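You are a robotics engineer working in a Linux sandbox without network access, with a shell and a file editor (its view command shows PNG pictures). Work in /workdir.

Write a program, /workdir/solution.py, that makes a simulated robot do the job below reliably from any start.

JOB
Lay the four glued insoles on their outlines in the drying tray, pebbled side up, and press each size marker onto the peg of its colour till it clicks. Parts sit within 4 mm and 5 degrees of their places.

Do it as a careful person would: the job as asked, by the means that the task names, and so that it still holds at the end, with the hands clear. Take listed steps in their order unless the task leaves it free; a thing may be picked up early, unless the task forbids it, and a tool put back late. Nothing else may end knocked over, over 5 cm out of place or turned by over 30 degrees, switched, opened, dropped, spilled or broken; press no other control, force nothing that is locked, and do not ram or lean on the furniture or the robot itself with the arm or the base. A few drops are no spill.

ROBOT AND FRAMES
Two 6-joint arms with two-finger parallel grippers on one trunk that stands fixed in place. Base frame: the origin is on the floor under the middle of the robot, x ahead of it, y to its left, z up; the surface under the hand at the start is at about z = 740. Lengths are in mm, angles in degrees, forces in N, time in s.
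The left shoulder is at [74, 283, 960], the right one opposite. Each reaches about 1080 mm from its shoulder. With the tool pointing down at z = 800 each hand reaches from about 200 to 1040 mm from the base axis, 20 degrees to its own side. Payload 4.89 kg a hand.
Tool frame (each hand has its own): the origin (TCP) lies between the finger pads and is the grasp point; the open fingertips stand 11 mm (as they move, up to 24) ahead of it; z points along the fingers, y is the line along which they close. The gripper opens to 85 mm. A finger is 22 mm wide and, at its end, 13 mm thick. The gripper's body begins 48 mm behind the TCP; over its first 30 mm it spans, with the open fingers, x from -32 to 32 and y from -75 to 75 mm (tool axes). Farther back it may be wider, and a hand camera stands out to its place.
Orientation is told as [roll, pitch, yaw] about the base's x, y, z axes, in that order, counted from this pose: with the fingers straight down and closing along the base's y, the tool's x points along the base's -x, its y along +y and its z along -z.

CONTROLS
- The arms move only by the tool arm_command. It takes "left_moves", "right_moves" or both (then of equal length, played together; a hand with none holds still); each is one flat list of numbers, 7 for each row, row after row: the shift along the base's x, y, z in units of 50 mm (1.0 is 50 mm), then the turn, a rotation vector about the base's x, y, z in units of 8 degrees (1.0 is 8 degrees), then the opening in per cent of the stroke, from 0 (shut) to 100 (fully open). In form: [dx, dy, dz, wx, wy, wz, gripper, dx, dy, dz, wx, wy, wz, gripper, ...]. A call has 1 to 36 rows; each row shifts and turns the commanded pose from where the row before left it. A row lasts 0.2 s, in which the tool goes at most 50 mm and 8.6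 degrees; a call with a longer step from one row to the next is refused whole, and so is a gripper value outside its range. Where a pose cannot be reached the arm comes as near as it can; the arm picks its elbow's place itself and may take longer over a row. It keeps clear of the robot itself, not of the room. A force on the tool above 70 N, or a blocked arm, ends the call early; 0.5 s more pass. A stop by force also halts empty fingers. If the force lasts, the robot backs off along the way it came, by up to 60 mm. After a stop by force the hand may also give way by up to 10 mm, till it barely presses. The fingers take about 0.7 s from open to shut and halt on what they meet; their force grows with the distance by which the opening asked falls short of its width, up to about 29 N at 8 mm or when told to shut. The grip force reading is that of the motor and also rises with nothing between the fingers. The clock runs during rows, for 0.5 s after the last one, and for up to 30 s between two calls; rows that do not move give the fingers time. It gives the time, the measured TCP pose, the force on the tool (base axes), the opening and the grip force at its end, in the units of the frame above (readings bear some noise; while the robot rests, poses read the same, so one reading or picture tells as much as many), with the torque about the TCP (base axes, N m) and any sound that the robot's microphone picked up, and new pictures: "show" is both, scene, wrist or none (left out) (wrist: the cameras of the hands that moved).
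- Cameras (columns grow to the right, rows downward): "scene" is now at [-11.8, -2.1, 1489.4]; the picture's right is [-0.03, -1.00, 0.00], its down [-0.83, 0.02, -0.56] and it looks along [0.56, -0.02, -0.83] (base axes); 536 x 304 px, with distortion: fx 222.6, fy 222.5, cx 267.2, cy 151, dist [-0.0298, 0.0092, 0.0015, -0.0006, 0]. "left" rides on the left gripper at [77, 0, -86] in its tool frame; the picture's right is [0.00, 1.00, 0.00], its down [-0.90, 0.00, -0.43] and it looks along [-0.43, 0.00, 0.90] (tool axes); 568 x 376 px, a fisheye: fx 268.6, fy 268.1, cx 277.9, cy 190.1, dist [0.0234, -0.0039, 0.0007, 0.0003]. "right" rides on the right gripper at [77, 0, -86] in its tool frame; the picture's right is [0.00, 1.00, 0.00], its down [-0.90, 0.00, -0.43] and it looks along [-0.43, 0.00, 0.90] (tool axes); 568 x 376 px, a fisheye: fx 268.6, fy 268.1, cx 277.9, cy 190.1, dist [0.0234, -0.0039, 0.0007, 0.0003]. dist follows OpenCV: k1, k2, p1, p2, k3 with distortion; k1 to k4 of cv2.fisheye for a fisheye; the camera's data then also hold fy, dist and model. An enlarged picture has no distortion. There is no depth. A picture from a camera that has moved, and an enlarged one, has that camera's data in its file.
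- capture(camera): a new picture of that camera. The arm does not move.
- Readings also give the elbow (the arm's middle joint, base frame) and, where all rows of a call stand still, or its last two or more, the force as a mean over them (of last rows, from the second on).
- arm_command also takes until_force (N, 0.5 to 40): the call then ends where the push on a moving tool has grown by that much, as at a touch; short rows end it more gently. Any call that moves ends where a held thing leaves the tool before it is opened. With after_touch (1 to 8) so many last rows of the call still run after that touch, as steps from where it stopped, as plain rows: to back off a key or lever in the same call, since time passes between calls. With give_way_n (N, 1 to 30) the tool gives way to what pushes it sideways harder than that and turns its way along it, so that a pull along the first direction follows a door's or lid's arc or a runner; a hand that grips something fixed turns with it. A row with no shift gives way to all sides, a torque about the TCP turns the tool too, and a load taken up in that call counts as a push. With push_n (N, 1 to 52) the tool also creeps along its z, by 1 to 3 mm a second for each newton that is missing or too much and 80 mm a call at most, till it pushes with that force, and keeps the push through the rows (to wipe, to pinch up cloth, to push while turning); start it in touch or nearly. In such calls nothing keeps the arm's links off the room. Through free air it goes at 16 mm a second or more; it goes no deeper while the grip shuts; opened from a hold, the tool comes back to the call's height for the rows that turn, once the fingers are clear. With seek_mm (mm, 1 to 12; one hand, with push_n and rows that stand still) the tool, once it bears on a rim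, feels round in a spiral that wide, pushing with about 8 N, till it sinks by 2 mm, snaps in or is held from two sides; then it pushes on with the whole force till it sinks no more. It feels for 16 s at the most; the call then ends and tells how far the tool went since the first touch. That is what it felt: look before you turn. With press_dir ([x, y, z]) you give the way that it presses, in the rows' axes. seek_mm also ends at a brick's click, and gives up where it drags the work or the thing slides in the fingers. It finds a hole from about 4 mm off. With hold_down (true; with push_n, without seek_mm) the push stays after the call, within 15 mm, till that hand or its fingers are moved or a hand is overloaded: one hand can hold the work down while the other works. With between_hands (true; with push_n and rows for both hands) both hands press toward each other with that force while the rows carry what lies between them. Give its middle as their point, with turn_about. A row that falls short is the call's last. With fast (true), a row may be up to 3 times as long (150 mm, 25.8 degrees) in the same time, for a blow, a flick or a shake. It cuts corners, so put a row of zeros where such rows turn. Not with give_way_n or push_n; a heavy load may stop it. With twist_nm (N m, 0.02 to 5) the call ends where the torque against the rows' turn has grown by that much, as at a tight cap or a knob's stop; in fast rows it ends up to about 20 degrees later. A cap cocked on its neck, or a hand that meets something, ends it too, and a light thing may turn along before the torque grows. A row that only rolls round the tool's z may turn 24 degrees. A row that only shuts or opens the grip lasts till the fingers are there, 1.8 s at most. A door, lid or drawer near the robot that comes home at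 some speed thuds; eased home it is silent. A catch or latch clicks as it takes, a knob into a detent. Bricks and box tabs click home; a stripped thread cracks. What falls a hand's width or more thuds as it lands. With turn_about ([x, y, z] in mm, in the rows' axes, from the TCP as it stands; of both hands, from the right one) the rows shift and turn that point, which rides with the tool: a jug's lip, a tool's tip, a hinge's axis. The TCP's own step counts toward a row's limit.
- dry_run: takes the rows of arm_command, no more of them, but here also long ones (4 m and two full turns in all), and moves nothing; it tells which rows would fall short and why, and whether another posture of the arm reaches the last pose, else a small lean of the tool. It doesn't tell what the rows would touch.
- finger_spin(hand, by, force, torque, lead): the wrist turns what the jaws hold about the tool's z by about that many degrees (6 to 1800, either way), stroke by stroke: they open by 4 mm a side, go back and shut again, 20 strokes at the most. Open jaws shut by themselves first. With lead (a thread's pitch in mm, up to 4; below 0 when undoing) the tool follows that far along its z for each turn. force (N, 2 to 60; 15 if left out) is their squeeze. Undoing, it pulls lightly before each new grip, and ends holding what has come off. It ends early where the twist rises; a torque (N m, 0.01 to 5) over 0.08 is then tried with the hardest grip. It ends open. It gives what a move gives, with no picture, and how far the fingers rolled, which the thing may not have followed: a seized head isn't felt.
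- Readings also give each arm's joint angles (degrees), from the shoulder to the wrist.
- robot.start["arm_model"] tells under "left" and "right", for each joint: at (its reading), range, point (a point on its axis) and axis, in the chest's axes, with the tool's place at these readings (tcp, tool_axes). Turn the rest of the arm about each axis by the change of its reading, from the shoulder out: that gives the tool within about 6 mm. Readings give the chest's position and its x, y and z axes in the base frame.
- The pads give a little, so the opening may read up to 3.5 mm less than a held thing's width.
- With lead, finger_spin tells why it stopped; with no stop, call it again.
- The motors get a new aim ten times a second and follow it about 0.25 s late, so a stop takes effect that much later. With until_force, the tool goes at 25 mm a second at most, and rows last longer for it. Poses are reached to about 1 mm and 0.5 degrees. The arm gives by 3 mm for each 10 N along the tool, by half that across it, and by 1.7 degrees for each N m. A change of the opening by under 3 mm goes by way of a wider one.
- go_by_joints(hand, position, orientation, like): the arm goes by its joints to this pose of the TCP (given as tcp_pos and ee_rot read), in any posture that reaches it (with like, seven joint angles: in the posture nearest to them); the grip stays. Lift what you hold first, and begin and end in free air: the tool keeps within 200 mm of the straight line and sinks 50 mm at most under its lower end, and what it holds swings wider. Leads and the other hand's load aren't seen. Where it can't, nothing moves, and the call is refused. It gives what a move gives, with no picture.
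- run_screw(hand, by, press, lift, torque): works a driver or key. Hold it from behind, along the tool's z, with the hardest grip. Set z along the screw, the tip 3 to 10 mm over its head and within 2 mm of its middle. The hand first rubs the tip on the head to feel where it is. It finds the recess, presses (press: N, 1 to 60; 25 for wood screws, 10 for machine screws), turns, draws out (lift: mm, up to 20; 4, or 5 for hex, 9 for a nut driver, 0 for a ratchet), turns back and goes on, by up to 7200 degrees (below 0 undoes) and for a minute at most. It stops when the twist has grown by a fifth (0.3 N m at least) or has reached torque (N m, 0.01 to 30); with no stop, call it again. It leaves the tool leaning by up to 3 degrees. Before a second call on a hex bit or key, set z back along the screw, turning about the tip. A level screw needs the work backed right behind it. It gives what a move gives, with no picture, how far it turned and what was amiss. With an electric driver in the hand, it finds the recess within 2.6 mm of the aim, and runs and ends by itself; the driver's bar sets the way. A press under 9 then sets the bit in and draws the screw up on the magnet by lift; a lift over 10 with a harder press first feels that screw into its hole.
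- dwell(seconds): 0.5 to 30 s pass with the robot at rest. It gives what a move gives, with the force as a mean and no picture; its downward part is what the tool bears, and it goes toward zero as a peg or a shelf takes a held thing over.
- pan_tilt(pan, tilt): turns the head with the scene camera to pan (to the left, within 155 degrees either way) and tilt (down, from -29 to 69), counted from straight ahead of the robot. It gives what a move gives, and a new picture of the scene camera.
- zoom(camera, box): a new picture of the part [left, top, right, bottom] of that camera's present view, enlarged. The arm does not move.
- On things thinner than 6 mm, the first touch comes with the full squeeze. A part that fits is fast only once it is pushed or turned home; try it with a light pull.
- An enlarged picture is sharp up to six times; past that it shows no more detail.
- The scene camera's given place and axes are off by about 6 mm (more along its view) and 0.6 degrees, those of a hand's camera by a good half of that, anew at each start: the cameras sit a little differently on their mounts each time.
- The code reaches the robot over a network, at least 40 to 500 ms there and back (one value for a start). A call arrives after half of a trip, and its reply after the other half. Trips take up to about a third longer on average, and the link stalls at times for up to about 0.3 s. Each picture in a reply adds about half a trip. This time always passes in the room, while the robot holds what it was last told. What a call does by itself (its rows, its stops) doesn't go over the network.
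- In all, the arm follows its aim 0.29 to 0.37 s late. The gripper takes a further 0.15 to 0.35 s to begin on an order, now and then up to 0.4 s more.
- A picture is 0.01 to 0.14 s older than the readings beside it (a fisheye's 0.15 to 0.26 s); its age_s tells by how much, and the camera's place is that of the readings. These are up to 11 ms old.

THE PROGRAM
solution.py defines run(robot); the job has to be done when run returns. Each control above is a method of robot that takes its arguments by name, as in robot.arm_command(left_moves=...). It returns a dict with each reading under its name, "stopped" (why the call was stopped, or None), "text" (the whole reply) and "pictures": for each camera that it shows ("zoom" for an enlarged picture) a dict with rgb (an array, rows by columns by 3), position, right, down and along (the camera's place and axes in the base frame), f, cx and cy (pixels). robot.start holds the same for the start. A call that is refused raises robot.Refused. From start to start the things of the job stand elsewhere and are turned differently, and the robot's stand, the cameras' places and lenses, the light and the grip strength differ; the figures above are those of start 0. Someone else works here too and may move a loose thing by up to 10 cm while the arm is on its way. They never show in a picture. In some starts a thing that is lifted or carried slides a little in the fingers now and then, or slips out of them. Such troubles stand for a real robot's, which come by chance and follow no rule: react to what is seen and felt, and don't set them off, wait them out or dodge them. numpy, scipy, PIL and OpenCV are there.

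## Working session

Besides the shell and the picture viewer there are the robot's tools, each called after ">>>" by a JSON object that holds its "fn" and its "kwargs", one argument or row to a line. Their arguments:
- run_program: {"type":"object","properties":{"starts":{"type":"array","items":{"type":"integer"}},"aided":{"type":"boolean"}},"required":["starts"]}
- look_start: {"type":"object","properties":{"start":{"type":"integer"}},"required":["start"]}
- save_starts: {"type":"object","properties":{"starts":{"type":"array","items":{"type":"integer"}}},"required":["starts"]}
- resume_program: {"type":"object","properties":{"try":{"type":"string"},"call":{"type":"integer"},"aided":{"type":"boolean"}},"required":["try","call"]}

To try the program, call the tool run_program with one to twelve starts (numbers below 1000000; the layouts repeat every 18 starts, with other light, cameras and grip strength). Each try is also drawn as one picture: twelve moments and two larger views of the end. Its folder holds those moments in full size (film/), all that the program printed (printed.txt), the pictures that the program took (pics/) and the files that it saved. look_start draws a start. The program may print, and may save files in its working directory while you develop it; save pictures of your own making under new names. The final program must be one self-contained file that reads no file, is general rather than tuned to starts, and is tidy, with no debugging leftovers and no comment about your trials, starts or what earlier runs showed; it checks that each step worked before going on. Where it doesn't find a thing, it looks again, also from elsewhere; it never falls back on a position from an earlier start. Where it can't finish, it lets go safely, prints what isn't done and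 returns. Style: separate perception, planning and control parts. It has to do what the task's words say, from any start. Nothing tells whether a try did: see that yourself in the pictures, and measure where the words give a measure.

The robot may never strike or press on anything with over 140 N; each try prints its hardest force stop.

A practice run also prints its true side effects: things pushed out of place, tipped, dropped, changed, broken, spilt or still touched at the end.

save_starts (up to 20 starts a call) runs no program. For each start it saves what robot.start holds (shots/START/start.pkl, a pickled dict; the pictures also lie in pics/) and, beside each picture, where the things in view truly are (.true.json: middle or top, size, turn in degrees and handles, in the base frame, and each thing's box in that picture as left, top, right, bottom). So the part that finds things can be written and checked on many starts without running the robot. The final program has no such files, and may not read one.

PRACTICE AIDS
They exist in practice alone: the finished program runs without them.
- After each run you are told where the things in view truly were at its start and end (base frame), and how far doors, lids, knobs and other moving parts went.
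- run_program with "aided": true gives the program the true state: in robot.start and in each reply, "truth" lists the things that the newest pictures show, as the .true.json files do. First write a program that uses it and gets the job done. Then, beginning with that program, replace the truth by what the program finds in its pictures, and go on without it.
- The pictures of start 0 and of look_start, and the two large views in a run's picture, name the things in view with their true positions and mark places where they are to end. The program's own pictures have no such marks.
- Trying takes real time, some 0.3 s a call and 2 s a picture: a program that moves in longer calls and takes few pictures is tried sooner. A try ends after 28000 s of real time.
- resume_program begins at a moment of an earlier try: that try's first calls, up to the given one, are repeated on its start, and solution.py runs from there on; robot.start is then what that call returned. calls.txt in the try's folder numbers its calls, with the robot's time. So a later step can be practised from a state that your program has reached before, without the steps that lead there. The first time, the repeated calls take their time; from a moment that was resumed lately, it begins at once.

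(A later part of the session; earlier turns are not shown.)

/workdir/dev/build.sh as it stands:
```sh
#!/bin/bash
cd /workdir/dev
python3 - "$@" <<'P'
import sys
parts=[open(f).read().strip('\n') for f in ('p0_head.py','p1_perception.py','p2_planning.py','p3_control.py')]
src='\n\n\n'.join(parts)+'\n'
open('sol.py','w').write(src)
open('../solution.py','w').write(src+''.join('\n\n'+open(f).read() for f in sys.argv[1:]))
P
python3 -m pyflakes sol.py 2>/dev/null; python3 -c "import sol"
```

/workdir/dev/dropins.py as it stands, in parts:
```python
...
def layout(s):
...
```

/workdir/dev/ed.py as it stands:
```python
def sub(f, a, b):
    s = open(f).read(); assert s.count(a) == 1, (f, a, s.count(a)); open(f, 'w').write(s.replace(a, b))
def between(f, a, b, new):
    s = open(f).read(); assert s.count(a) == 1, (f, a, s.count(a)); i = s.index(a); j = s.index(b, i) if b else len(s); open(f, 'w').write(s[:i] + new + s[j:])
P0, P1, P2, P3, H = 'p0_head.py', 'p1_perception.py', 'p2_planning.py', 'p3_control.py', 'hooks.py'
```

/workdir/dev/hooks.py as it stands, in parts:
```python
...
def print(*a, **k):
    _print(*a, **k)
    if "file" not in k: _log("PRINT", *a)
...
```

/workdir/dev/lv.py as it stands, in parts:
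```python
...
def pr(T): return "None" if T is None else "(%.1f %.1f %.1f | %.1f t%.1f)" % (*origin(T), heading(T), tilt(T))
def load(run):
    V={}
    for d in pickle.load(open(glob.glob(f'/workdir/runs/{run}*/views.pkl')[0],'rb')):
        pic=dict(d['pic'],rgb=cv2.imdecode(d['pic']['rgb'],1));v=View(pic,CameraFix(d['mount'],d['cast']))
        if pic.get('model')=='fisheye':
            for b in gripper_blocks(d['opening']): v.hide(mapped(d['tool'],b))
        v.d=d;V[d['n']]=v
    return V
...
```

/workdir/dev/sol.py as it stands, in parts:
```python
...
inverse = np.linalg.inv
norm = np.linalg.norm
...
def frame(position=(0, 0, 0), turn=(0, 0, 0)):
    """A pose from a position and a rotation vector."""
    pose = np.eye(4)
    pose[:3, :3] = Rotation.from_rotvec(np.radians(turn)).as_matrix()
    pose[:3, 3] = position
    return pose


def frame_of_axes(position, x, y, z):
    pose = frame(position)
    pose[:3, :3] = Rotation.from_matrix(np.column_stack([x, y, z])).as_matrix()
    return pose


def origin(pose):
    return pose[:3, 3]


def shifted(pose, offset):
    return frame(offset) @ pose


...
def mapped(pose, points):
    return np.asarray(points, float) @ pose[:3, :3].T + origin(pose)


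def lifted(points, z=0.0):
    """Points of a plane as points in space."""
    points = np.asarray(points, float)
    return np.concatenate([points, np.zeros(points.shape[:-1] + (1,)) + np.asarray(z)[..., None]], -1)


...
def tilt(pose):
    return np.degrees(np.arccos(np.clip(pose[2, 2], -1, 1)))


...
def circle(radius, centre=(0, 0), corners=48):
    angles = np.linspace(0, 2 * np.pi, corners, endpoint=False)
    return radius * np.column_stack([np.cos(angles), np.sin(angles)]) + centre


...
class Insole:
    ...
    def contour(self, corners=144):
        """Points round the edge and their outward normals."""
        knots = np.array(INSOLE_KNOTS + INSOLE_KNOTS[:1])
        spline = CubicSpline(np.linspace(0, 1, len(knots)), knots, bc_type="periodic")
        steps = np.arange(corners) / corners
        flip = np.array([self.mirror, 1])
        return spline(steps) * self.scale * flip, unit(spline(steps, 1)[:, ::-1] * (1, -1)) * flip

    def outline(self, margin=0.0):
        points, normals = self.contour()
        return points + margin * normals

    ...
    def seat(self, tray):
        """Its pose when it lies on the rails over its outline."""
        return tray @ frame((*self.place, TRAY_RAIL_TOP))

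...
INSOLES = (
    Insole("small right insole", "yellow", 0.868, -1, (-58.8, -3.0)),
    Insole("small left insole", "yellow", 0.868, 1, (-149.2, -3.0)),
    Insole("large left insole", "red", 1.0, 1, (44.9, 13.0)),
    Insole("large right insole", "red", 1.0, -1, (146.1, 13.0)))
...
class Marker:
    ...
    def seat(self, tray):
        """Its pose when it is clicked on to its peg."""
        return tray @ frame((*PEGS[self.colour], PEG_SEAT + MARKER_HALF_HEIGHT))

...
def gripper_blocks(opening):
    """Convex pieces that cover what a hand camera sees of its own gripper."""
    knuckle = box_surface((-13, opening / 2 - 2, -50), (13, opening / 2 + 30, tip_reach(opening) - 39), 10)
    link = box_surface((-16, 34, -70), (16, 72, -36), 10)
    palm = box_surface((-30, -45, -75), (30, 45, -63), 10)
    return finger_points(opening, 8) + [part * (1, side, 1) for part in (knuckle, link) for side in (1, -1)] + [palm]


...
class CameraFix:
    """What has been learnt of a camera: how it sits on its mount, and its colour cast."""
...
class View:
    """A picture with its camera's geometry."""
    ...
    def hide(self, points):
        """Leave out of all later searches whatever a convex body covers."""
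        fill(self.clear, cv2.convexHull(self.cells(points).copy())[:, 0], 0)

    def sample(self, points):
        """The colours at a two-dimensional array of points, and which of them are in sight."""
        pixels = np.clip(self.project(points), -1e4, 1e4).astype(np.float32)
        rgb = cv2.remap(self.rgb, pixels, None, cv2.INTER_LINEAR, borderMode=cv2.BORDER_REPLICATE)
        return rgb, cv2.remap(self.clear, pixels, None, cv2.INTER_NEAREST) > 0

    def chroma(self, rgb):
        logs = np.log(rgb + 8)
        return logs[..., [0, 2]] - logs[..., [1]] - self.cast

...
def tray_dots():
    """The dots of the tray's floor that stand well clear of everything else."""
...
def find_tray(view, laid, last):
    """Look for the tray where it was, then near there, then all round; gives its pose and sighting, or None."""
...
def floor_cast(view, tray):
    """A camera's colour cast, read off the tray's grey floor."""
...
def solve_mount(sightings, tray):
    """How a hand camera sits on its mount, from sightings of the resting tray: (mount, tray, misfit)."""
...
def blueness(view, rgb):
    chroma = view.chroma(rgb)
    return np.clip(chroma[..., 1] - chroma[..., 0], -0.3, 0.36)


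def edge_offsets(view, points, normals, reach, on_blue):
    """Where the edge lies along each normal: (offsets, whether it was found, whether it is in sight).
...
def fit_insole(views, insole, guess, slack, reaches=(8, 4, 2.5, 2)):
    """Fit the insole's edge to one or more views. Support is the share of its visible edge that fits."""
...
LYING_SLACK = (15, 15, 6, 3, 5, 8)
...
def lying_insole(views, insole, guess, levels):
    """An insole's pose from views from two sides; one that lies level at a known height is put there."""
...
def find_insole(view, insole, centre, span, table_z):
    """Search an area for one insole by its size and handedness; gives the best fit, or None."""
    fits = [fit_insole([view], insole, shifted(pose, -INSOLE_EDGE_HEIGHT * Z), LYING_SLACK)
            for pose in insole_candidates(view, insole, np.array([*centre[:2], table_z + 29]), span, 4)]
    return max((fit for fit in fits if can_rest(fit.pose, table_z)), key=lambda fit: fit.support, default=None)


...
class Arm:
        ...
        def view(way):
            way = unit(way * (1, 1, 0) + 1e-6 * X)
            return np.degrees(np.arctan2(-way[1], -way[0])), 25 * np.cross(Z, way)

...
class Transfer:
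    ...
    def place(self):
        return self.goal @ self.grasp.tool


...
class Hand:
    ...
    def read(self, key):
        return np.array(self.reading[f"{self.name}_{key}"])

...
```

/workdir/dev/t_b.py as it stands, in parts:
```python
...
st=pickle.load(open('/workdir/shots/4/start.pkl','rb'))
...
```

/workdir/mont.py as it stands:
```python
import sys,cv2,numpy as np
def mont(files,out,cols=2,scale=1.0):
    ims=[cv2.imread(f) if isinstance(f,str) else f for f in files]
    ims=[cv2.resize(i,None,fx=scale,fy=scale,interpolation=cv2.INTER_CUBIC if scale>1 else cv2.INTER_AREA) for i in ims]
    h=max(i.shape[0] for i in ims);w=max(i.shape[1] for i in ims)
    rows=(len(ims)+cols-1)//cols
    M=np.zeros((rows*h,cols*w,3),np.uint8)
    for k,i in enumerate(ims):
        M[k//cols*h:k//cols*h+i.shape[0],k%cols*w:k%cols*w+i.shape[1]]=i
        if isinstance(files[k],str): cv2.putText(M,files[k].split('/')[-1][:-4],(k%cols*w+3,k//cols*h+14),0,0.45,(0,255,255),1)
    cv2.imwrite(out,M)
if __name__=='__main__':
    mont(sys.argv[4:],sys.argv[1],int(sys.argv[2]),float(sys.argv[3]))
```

View /workdir/pics/a.png

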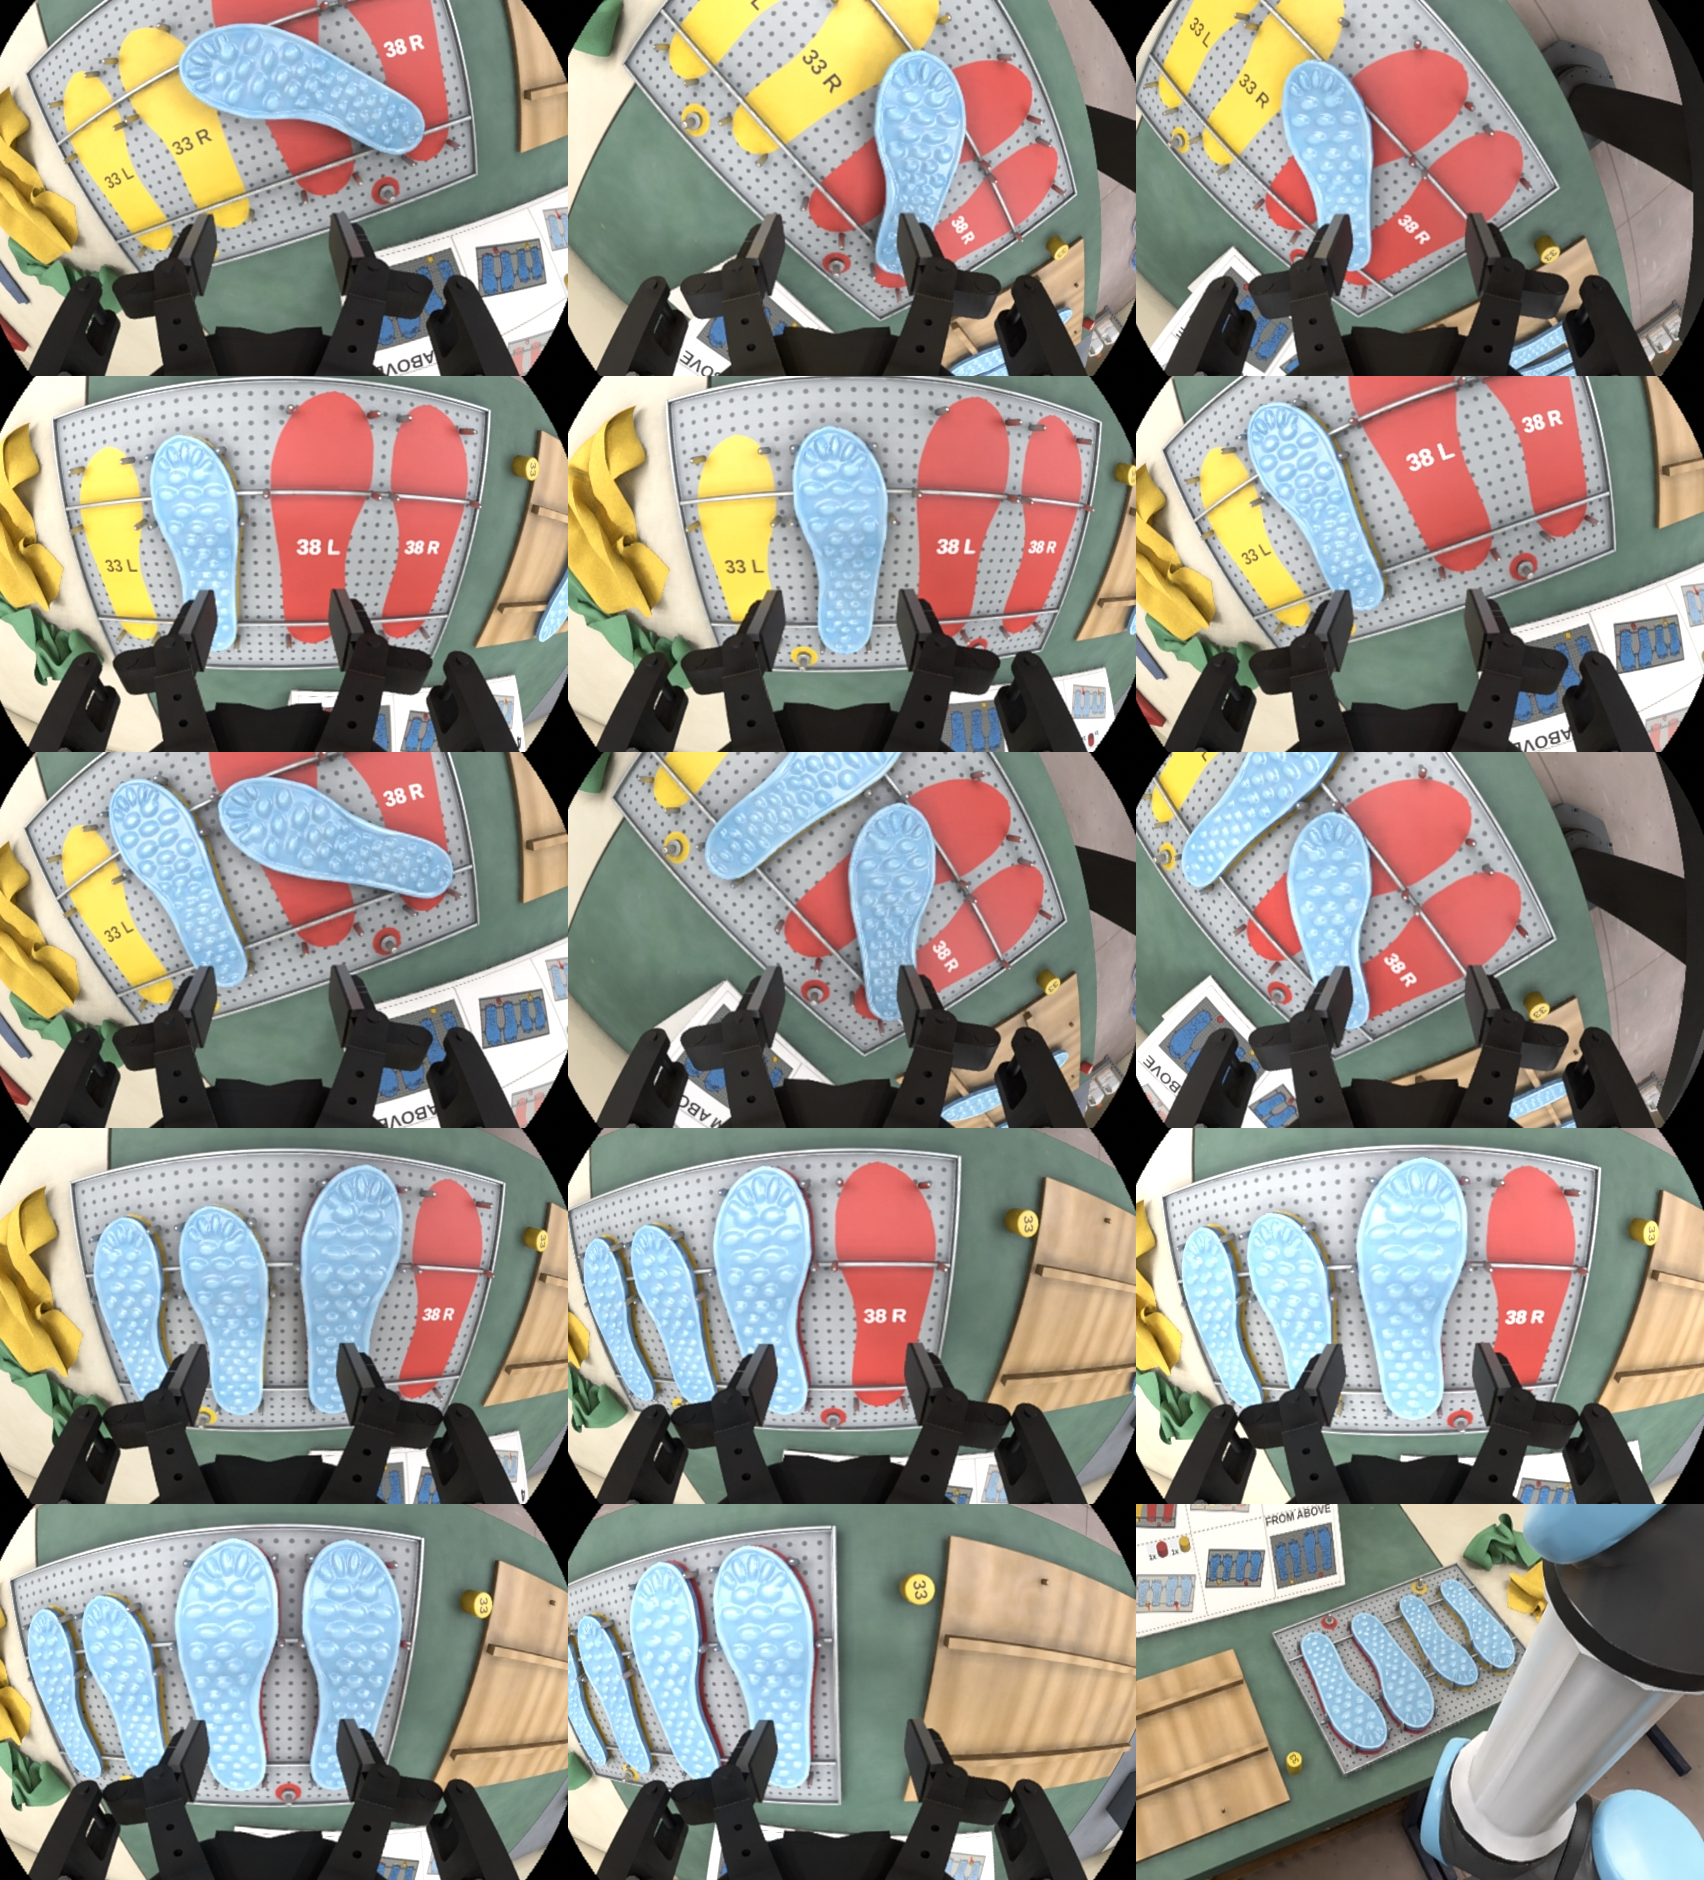

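```bash
cd /workdir/dev; cat > rp.py <<'E'
from lv import *
import json
def pic(run,n,cam='*'):
    f=glob.glob(f'/workdir/runs/{run}/pics/%03d_{cam}.png'%n)[0]; d=json.load(open(f[:-3]+'json')); d['rgb']=cv2.imread(f)[...,::-1].copy(); return d
def handview(run,n,fix,opening):
    v=View(pic(run,n),fix)
    C=frame_of_axes((77,0,-86),(0,1,0),(-.9,0,-.43),(-.43,0,.9))
    for b in gripper_blocks(opening): v.hide(mapped(v.stated@inverse(C),b))
    return v
def calib(run,ns,tray):
    fix=CameraFix(); S=[]
    for n in ns:
        v=handview(run,n,fix,85); fix.cast=v.cast=floor_cast(v,tray); f=find_tray(v,[],tray)
        if f: tray=f[0]; S.append(f[1])
    fix.mount,tray,m=solve_mount(S,tray); return fix,tray,m
if __name__=='__main__':
    run='027_start176'; fix,tray,m=calib(run,(12,16,21,25,29),frame((531,-457,746),93*Z)); print(fix.cast,pr(tray),m)
    T=frame((530,-459,746),93*Z)
    for n,k in ((256,2),(259,2),(262,2),(334,3),(337,3),(94,0),(97,0)):
        v=handview(run,n,fix,66 if n>200 else 59); i=INSOLES[k]; f=fit_insole([v],i,i.seat(T),LYING_SLACK)
        out=[]
        for m in (-12,-3,-1.5,0,1.5,3):
            rgb,seen=v.sample(mapped(f.pose,lifted(i.outline(m),7.2))[None]); out.append((np.median(rgb[seen],0).astype(int).tolist(),np.percentile(blueness(v,rgb)[seen],[10,50]).round(2).tolist()))
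        print(n,pr(f.pose),round(f.support,2),out)
    for n in (341,342):
        v=View(pic(run,n),CameraFix()); v.cast=floor_cast(v,T); f=find_insole(v,INSOLES[3],origin(T),(250,310),740); print(n,v.cast,f and (pr(f.pose),f.support))
E
python3 rp.py
```

```text
[-0.02  0.01] (531.0 -456.7 746.0 | 93.0 t0.0) 0.21548352720235187
256 (513.7 -416.0 754.4 | 93.1 t0.3) 0.96 [([152, 197, 231], [0.28, 0.36]), ([179, 219, 246], [0.22, 0.27]), ([179, 209, 230], [0.17, 0.21]), ([146, 159, 172], [0.09, 0.12]), ([126, 125, 134], [-0.08, 0.03]), ([132, 133, 138], [-0.05, 0.0])]
259 (516.5 -417.2 747.2 | 92.4 t7.1) 0.59 [([169, 220, 251], [0.13, 0.35]), ([188, 231, 254], [0.16, 0.26]), ([191, 230, 251], [0.15, 0.22]), ([183, 222, 238], [-0.01, 0.15]), ([160, 166, 172], [-0.3, 0.05]), ([150, 149, 156], [-0.3, 0.01])]
262 (517.6 -414.4 746.6 | 92.1 t15.8) 0.56 [([185, 238, 254], [0.1, 0.27]), ([181, 233, 253], [0.22, 0.29]), ([186, 237, 253], [0.17, 0.25]), ([200, 245, 254], [0.1, 0.19]), ([211, 252, 255], [0.03, 0.12]), ([203, 240, 249], [0.01, 0.11])]
334 (509.1 -316.1 757.0 | 93.4 t3.1) 0.8 [([162, 210, 246], [0.22, 0.35]), ([191, 230, 253], [0.17, 0.24]), ([189, 220, 239], [0.14, 0.2]), ([154, 169, 182], [0.08, 0.14]), ([137, 137, 147], [0.0, 0.03]), ([148, 151, 156], [-0.08, 0.01])]
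337 (512.0 -316.0 751.3 | 90.8 t2.4) 0.55 [([178, 227, 253], [0.11, 0.3]), ([184, 232, 253], [0.16, 0.27]), ([197, 238, 253], [0.13, 0.2]), ([198, 240, 253], [0.09, 0.17]), ([199, 215, 229], [-0.19, 0.1]), ([169, 173, 181], [-0.3, 0.03])]
94 (538.7 -516.5 750.4 | 92.5 t5.8) 0.67 [([176, 223, 253], [0.15, 0.31]), ([194, 236, 254], [0.17, 0.23]), ([198, 235, 251], [0.14, 0.19]), ([178, 197, 206], [-0.02, 0.12]), ([164, 165, 172], [-0.3, 0.02]), ([164, 160, 160], [-0.3, -0.02])]
97 (535.7 -515.5 756.4 | 93.0 t1.7) 0.97 [([159, 205, 241], [0.25, 0.35]), ([183, 225, 251], [0.21, 0.26]), ([182, 214, 234], [0.17, 0.21]), ([138, 151, 163], [0.08, 0.12]), ([139, 143, 147], [-0.0, 0.02]), ([147, 150, 152], [-0.03, 0.0])]
341 [ 0.01 -0.02] ('(494.8 -303.6 759.4 | 92.5 t3.2)', np.float64(0.4791666666666667))
342 [ 0.   -0.02] ('(495.2 -302.3 762.3 | 93.1 t1.5)', np.float64(0.7569444444444444))
```

>>> {"fn": "save_starts", "kwargs": {
  "starts": [200,201,202,203,204,205,206,207,208,209,210,211,212,213,214,215,216,217,218,219]
}}

```text
shots/200: start.pkl, pics/000_scene.true.json, pics/000_right.true.json, pics/000_left.true.json
shots/201: start.pkl, pics/000_scene.true.json, pics/000_right.true.json, pics/000_left.true.json
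shots/202: start.pkl, pics/000_scene.true.json, pics/000_right.true.json, pics/000_left.true.json
shots/203: start.pkl, pics/000_scene.true.json, pics/000_right.true.json, pics/000_left.true.json
shots/204: start.pkl, pics/000_scene.true.json, pics/000_right.true.json, pics/000_left.true.json
shots/205: start.pkl, pics/000_scene.true.json, pics/000_right.true.json, pics/000_left.true.json
shots/206: start.pkl, pics/000_scene.true.json, pics/000_right.true.json, pics/000_left.true.json
shots/207: start.pkl, pics/000_scene.true.json, pics/000_right.true.json, pics/000_left.true.json
shots/208: start.pkl, pics/000_scene.true.json, pics/000_right.true.json, pics/000_left.true.json
shots/209: start.pkl, pics/000_scene.true.json, pics/000_right.true.json, pics/000_left.true.json
shots/210: start.pkl, pics/000_scene.true.json, pics/000_right.true.json, pics/000_left.true.json
shots/211: start.pkl, pics/000_scene.true.json, pics/000_right.true.json, pics/000_left.true.json
shots/212: start.pkl, pics/000_scene.true.json, pics/000_right.true.json, pics/000_left.true.json
shots/213: start.pkl, pics/000_scene.true.json, pics/000_right.true.json, pics/000_left.true.json
shots/214: start.pkl, pics/000_scene.true.json, pics/000_right.true.json, pics/000_left.true.json
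shots/215: start.pkl, pics/000_scene.true.json, pics/000_right.true.json, pics/000_left.true.json
shots/216: start.pkl, pics/000_scene.true.json, pics/000_right.true.json, pics/000_left.true.json
shots/217: start.pkl, pics/000_scene.true.json, pics/000_right.true.json, pics/000_left.true.json
shots/218: start.pkl, pics/000_scene.true.json, pics/000_right.true.json, pics/000_left.true.json
shots/219: start.pkl, pics/000_scene.true.json, pics/000_right.true.json, pics/000_left.true.json
```

```bash
cd /workdir/dev; cp p?_*.py bak5/; cp sol.py clean_v2.py; python3 - <<'E'
from lv import *
for d in sorted(glob.glob('/workdir/runs/0*_start*')):
    if int(d.split('/')[-1][:3])<12: continue
    fs=sorted(glob.glob(d+'/pics/*_right.png'))[1:40:2]
    if len(fs)<5: continue
    r=[]
    for f in fs:
        im=cv2.imread(f)[...,::-1].astype(float); l=np.log(im+8); m=(l[...,2]-l[...,0]>0.12)&(l[...,1]-l[...,0]>0.08)&(l[...,2]-l[...,1]>-0.08)&(im[...,2]>70)
        if m.sum()>3000: r.append((*np.median(im[m],0),(im[m][:,2]>248).mean()))
    if r: r=np.array(r); print(d.split('/')[-1],np.median(r[:,:3],0).astype(int).tolist(),'%.2f'%r[:,3].max(),end=' | ')
E
```

```text
020_start110 [128, 155, 162] 0.04 | 020_start111 [121, 150, 161] 0.01 | 021_start110 [140, 169, 177] 0.00 | 023_start126 [137, 168, 183] 0.23 | 023_start128 [132, 166, 184] 0.04 | 023_start130 [96, 122, 138] 0.00 | 023_start133 [120, 147, 167] 0.00 | 023_start135 [123, 153, 166] 0.00 | 023_start140 [140, 171, 177] 0.01 | 024_start145 [138, 176, 198] 0.08 | 024_start147 [137, 165, 192] 0.02 | 024_start148 [125, 156, 166] 0.00 | 024_start151 [142, 178, 198] 0.22 | 024_start159 [131, 164, 179] 0.06 | 025_start13 [136, 167, 188] 0.04 | 025_start14 [109, 135, 143] 0.00 | 025_start16 [119, 144, 152] 0.00 | 025_start6 [113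, 136, 151] 0.00 | 025_start8 [155, 191, 208] 0.18 | 025_start9 [111, 140, 145] 0.00 | 026_start162 [98, 129, 134] 0.00 | 026_start163 [117, 150, 170] 0.17 | 026_start164 [120, 150, 169] 0.00 | 026_start165 [119, 149, 162] 0.00 | 026_start166 [109, 135, 141] 0.00 | 026_start167 [148, 183, 197] 0.12 | 026_start168 [146, 182, 204] 0.47 | 026_start169 [112, 141, 148] 0.00 | 026_start170 [114, 138, 145] 0.00 | 027_start171 [108, 141, 155] 0.00 | 027_start172 [116, 151, 164] 0.00 | 027_start173 [110, 140, 154] 0.00 | 027_start174 [128, 157, 160] 0.02 | 027_start175 [123, 160, 177] 0.07 | 027_start176 [159, 200, 234] 0.52 | 027_start177 [129, 164, 181] 0.06 | 027_start178 [116, 146, 157] 0.00 | 027_start179 [103, 132, 139] 0.00 | 
```

>>> {"fn": "save_starts", "kwargs": {
  "starts": [176,168,220,221,222,223,224,225,226,227,228,229,230,231,232,233,234,235,236,237]
}}

```text
shots/176: start.pkl, pics/000_scene.true.json, pics/000_right.true.json, pics/000_left.true.json
shots/168: start.pkl, pics/000_scene.true.json, pics/000_right.true.json, pics/000_left.true.json
shots/220: start.pkl, pics/000_scene.true.json, pics/000_right.true.json, pics/000_left.true.json
shots/221: start.pkl, pics/000_scene.true.json, pics/000_right.true.json, pics/000_left.true.json
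shots/222: start.pkl, pics/000_scene.true.json, pics/000_right.true.json, pics/000_left.true.json
shots/223: start.pkl, pics/000_scene.true.json, pics/000_right.true.json, pics/000_left.true.json
shots/224: start.pkl, pics/000_scene.true.json, pics/000_right.true.json, pics/000_left.true.json
shots/225: start.pkl, pics/000_scene.true.json, pics/000_right.true.json, pics/000_left.true.json
shots/226: start.pkl, pics/000_scene.true.json, pics/000_right.true.json, pics/000_left.true.json
shots/227: start.pkl, pics/000_scene.true.json, pics/000_right.true.json, pics/000_left.true.json
shots/228: start.pkl, pics/000_scene.true.json, pics/000_right.true.json, pics/000_left.true.json
shots/229: start.pkl, pics/000_scene.true.json, pics/000_right.true.json, pics/000_left.true.json
shots/230: start.pkl, pics/000_scene.true.json, pics/000_right.true.json, pics/000_left.true.json
shots/231: start.pkl, pics/000_scene.true.json, pics/000_right.true.json, pics/000_left.true.json
shots/232: start.pkl, pics/000_scene.true.json, pics/000_right.true.json, pics/000_left.true.json
shots/233: start.pkl, pics/000_scene.true.json, pics/000_right.true.json, pics/000_left.true.json
shots/234: start.pkl, pics/000_scene.true.json, pics/000_right.true.json, pics/000_left.true.json
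shots/235: start.pkl, pics/000_scene.true.json, pics/000_right.true.json, pics/000_left.true.json
shots/236: start.pkl, pics/000_scene.true.json, pics/000_right.true.json, pics/000_left.true.json
shots/237: start.pkl, pics/000_scene.true.json, pics/000_right.true.json, pics/000_left.true.json
```

>>> {"fn": "save_starts", "kwargs": {
  "starts": [238,239,240,241,242,243,244,245,246,247,248,249,250,251,252,253,254,255,256,257]
}}

```text
shots/238: start.pkl, pics/000_scene.true.json, pics/000_right.true.json, pics/000_left.true.json
shots/239: start.pkl, pics/000_scene.true.json, pics/000_right.true.json, pics/000_left.true.json
shots/240: start.pkl, pics/000_scene.true.json, pics/000_right.true.json, pics/000_left.true.json
shots/241: start.pkl, pics/000_scene.true.json, pics/000_right.true.json, pics/000_left.true.json
shots/242: start.pkl, pics/000_scene.true.json, pics/000_right.true.json, pics/000_left.true.json
shots/243: start.pkl, pics/000_scene.true.json, pics/000_right.true.json, pics/000_left.true.json
shots/244: start.pkl, pics/000_scene.true.json, pics/000_right.true.json, pics/000_left.true.json
shots/245: start.pkl, pics/000_scene.true.json, pics/000_right.true.json, pics/000_left.true.json
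shots/246: start.pkl, pics/000_scene.true.json, pics/000_right.true.json, pics/000_left.true.json
shots/247: start.pkl, pics/000_scene.true.json, pics/000_right.true.json, pics/000_left.true.json
shots/248: start.pkl, pics/000_scene.true.json, pics/000_right.true.json, pics/000_left.true.json
shots/249: start.pkl, pics/000_scene.true.json, pics/000_right.true.json, pics/000_left.true.json
shots/250: start.pkl, pics/000_scene.true.json, pics/000_right.true.json, pics/000_left.true.json
shots/251: start.pkl, pics/000_scene.true.json, pics/000_right.true.json, pics/000_left.true.json
shots/252: start.pkl, pics/000_scene.true.json, pics/000_right.true.json, pics/000_left.true.json
shots/253: start.pkl, pics/000_scene.true.json, pics/000_right.true.json, pics/000_left.true.json
shots/254: start.pkl, pics/000_scene.true.json, pics/000_right.true.json, pics/000_left.true.json
shots/255: start.pkl, pics/000_scene.true.json, pics/000_right.true.json, pics/000_left.true.json
shots/256: start.pkl, pics/000_scene.true.json, pics/000_right.true.json, pics/000_left.true.json
shots/257: start.pkl, pics/000_scene.true.json, pics/000_right.true.json, pics/000_left.true.json
```

```bash
cd /workdir/dev; cat > t_light.py <<'E'
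from dropins import *
rows=[]
for d in glob.glob('/workdir/shots/*/start.pkl'):
    s=int(d.split('/')[-2]); st,place=layout(s%18); st=pickle.load(open(d,'rb'))
    for cam in ('right','left','scene'):
        v=View(st['pictures'][cam],CameraFix()); m=v.clear>0
        g=v.rgb.mean(-1); rgb,seen=v.sample(mapped(place.tray,lifted(tray_dots()+6))[None]); ok=seen&(rgb.max(-1)>45)
        cast=floor_cast(v,place.tray) if ok.sum()>30 else np.full(2,np.nan)
        hp=g-cv2.GaussianBlur(g,(0,0),1); noise=np.median(np.abs(hp[m]))
        rows.append((s,cam,g[m].mean(),np.median(rgb[ok].mean(-1)) if ok.sum()>30 else np.nan,*cast,noise,np.percentile(np.abs(hp[m]),99)/g[m].mean()*100))
for cam in ('right','left','scene'):
    R=np.array([(r[0],*r[2:]) for r in rows if r[1]==cam]); print(cam,len(R))
    for k,n in enumerate(('mean','floor','cast r','cast b','noise','sharp'),1):
        o=np.argsort(R[:,k]); o=o[np.isfinite(R[o,k])]
        if len(o): print('  ',n,' '.join('%d:%.2f'%(R[j,0],R[j,k]) for j in o[:4]),'| med %.2f |'%np.nanmedian(R[:,k]),' '.join('%d:%.2f'%(R[j,0],R[j,k]) for j in o[-5:]))
E
python3 t_light.py
```

```text
right 98
   mean 239:64.16 9:92.50 231:93.14 211:94.94 | med 121.52 | 168:146.26 246:149.88 214:153.33 203:153.96 254:159.95
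   floor 239:74.64 3:103.71 231:111.49 20:118.87 | med 150.65 | 214:188.04 230:191.38 203:196.35 254:199.53 176:201.48
   cast r 25:-0.09 18:-0.06 245:-0.05 213:-0.05 | med 0.03 | 209:0.08 27:0.08 223:0.09 238:0.09 26:0.12
   cast b 26:-0.16 33:-0.15 215:-0.14 200:-0.14 | med -0.08 | 213:-0.01 217:-0.00 24:-0.00 204:-0.00 176:0.01
   noise 220:0.57 4:0.61 239:0.62 238:0.63 | med 0.83 | 203:1.00 225:1.01 257:1.04 0:1.05 18:1.10
   sharp 253:9.73 168:9.73 10:10.12 216:10.79 | med 19.97 | 37:34.63 27:35.50 231:35.53 6:36.31 22:36.33
left 98
   mean 251:84.59 9:91.84 248:93.53 200:94.21 | med 115.94 | 8:142.27 5:142.96 168:154.02 254:154.80 203:156.34
   floor 37:93.47 204:97.10 251:102.92 25:103.50 | med 140.17 | 8:177.85 206:179.06 254:192.65 203:193.59 168:202.47
   cast r 202:-0.05 228:-0.04 176:-0.03 8:-0.03 | med 0.03 | 248:0.07 235:0.08 27:0.10 26:0.10 206:0.10
   cast b 26:-0.17 252:-0.16 12:-0.15 206:-0.14 | med -0.08 | 213:-0.03 245:-0.03 24:-0.02 217:-0.01 176:0.02
   noise 220:0.57 245:0.66 34:0.66 16:0.66 | med 0.83 | 243:1.01 219:1.01 223:1.03 254:1.03 203:1.16
   sharp 168:10.06 23:10.25 21:10.55 208:10.64 | med 20.10 | 232:32.71 222:33.14 36:34.92 7:34.97 224:36.80
scene 98
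   mean 251:94.96 200:95.79 248:95.92 220:98.22 | med 120.74 | 206:144.74 254:146.35 210:149.60 176:151.36 4:152.37
   floor 251:101.52 225:104.52 248:107.99 11:108.28 | med 135.00 | 33:167.25 254:167.77 201:170.10 176:177.34 4:183.45
   cast r 37:-0.07 31:-0.07 245:-0.06 234:-0.05 | med 0.03 | 229:0.08 11:0.08 203:0.10 9:0.10 211:0.11
   cast b 9:-0.16 207:-0.16 252:-0.15 12:-0.14 | med -0.08 | 10:-0.01 234:-0.01 24:-0.01 213:-0.00 31:0.00
   noise 14:0.66 176:0.70 18:0.71 27:0.71 | med 0.82 | 203:0.93 168:0.93 223:0.96 247:1.00 222:1.00
   sharp 5:16.36 8:17.41 4:17.79 206:17.94 | med 24.98 | 251:35.86 236:35.88 255:36.48 16:36.73 25:37.10
```

```bash
cd /workdir/dev; python3 - <<'E'
from ed import *
sub(P1,'''    chroma = view.chroma(rgb)
    return np.clip(chroma[..., 1] - chroma[..., 0], -0.3, 0.36)
''','''    """How blue colours are. Where the blue channel is burnt out, the lack of red stands in for it."""
    red, blue = np.moveaxis(view.chroma(rgb), -1, 0)
    burnt = np.clip((rgb[..., 2] - 235) / 15, 0, 1)
    return np.clip(blue + burnt * np.maximum(-0.8 * red - blue, 0) - red, -0.3, 0.36)
''')
E
./build.sh; python3 rp.py | cut -c1-60; cat > t_gain.py <<'E'
from lv import *
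import sol, re
def gained(v,g,cool=0.0,noise=0,blur=0):
    w=copy(v); rgb=cv2.GaussianBlur(v.rgb,(0,0),blur) if blur else v.rgb
    w.rgb=np.float32(np.clip(rgb*g*np.exp([-cool*.6,0,cool])+np.random.default_rng(0).normal(0,noise,v.rgb.shape),0,255).round()); w.cast=v.cast+(-cool*.6,cool); return w
def old(view,rgb):
    c=view.chroma(rgb); return np.clip(c[...,1]-c[...,0],-.3,.36)
if __name__=='__main__':
    cases=[]
    for run in ('023_start130','023_start133','024_start148','025_start14','025_start16','023_start135'):
        V=load(run); log=open(glob.glob(f'/workdir/runs/{run}/log.txt')[0]).read()
        for m in re.finditer(r'fit \[(\d+), (\d+)\].*\n.* lying (\w+ \w+) insole \((\S+) (\S+) (\S+) \| (\S+) t0.0\) (\S+)',log):
            i=next(x for x in INSOLES if x.name.startswith(m[3])); P=frame([float(x) for x in m.group(4,5,6)],float(m[7])*Z)
            vs=[V[int(m[1])],V[int(m[2])]]
            if norm(origin(P)[:2]-(origin(vs[0].d['tool'])+origin(vs[1].d['tool']))[:2]/2)<45: cases.append((vs,i,P))
    cases=cases[::2]; print(len(cases)); new=sol.blueness
    for G,cool in ((None,0),(200,.08),(220,.08),(240,.08),(220,-.08),(240,-.08),(80,0)):
        for name,f in (('old',old),('new',new)):
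            sol.blueness=f; R=[]
            for vs,i,P in cases:
                g=G/np.median([np.median(v.sample(mapped(P,lifted(i.outline(-12),7))[None])[0][...,1]) for v in vs]) if G else 1
                ws=[gained(v,g,cool,1.0 if G else 0) for v in vs]; s=[fit_insole([w],i,shifted(P,(2,2,0)),LYING_SLACK).support for w in ws]
                fit=lying_insole(ws,i,shifted(P,(2,2,0)),[P[2,3]]); R.append((min(s),fit.support,norm(origin(fit.pose-P)),tilt(fit.pose)))
            R=np.array(R); print(G,cool,name,'single',np.percentile(R[:,0],[0,10,50]),'pair',np.percentile(R[:,1],[0,10,50]),'err',np.percentile(R[:,2],[50,90,100]),'tilt',R[:,3].max().round(1),flush=True)
E
time python3 t_gain.py
```

```text
[-0.02  0.01] (531.0 -456.7 746.0 | 93.0 t0.0) 0.21548352720
256 (513.8 -415.9 753.3 | 93.2 t1.0) 0.96 [([151, 196, 230],
259 (515.8 -416.2 749.3 | 92.8 t1.5) 0.81 [([171, 220, 251],
262 (515.0 -414.7 750.0 | 92.4 t2.2) 0.77 [([183, 237, 254],
334 (509.4 -315.7 755.4 | 93.4 t2.0) 0.91 [([162, 209, 245],
337 (510.1 -315.4 749.6 | 92.8 t1.8) 0.8 [([177, 229, 253], 
94 (536.6 -516.2 750.4 | 93.3 t1.0) 0.93 [([175, 223, 253], 
97 (536.1 -515.3 755.4 | 93.2 t2.0) 0.89 [([158, 203, 240], 
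341 [ 0.01 -0.02] ('(496.7 -303.4 760.4 | 93.3 t2.5)', np.fl
342 [ 0.   -0.02] ('(495.8 -302.6 761.4 | 93.2 t1.5)', np.fl
28
None 0 old single [0.97 0.98 0.99] pair [0.89 0.91 0.95] err [0.04 0.05 0.07] tilt 0.0
None 0 new single [0.97 0.98 0.99] pair [0.89 0.91 0.95] err [0.04 0.05 0.07] tilt 0.0
200 0.08 old single [0.69 0.79 0.96] pair [0.65 0.71 0.89] err [0.06 0.22 1.92] tilt 0.0
200 0.08 new single [0.93 0.97 0.98] pair [0.84 0.91 0.95] err [0.09 0.35 0.42] tilt 0.0
220 0.08 old single [0.53 0.58 0.7 ] pair [0.43 0.47 0.58] err [0.46 3.39 4.23] tilt 6.0
220 0.08 new single [0.65 0.78 0.9 ] pair [0.59 0.74 0.86] err [0.13 0.44 1.15] tilt 0.0
240 0.08 old single [0.38 0.52 0.6 ] pair [0.25 0.36 0.52] err [3.4  5.78 8.31] tilt 21.6
240 0.08 new single [0.6  0.65 0.73] pair [0.45 0.5  0.67] err [1.85 4.22 5.59] tilt 9.5
220 -0.08 old single [0.95 0.97 0.99] pair [0.86 0.88 0.94] err [0.04 0.09 0.18] tilt 0.0
220 -0.08 new single [0.84 0.97 0.99] pair [0.86 0.89 0.94] err [0.04 0.09 0.18] tilt 0.0
240 -0.08 old single [0.69 0.86 0.99] pair [0.66 0.83 0.92] err [0.06 0.16 1.27] tilt 0.0
240 -0.08 new single [0.7  0.87 0.99] pair [0.65 0.84 0.92] err [0.06 0.18 1.47] tilt 0.0
80 0 old single [0.95 0.96 0.98] pair [0.84 0.89 0.93] err [0.06 0.12 0.22] tilt 0.0
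80 0 new single [0.95 0.96 0.98] pair [0.84 0.89 0.93] err [0.06 0.12 0.22] tilt 0.0
real	3m7.722s
user	2m59.704s
sys	0m5.248s
```

```bash
cd /workdir/dev; cat > t_burn.py <<'E'
from rp import *
run='027_start176'; fix,tray,m=calib(run,(12,16,21,25,29),frame((531,-457,746),93*Z)); ims=[]
for n,k,P in ((259,2,frame((514,-416,753),93*Z)),(262,2,frame((514,-416,753),93*Z)),(337,3,frame((509,-315,753),93*Z))):
    v=handview(run,n,fix,66); i=INSOLES[k]; c,o=i.contour(); nr=lifted(o)@P[:3,:3].T
    side=((mapped(inverse(P),origin(v.pose))[:2]-c)*o).sum(1)>0; pts=mapped(P,lifted(c,np.where(side,0,7.2)))
    off,found,seen=edge_offsets(v,pts,nr,4,False); offs=np.arange(-8,8.1,.25)
    rgb,_=v.sample(pts[:,None]+nr[:,None]*offs[:,None]); b=blueness(v,rgb)
    A=cv2.resize(np.uint8(rgb[...,::-1]),None,fx=4,fy=6,interpolation=0); B=cv2.resize(cv2.applyColorMap(np.uint8((b+.3)/.66*255),cv2.COLORMAP_JET),None,fx=4,fy=6,interpolation=0)
    for j in range(144):
        if found[j]:
            for I in (A,B): cv2.circle(I,(int((off[j]+8)*16+2),j*6+3),1,(0,0,0),-1)
    ims+=[A,B]; print(n,found.sum(),seen.sum())
cv2.imwrite('/workdir/pics/a.png',np.hstack(ims))
E
python3 t_burn.py
```

```text
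259 123 123
262 143 144
337 122 121
```

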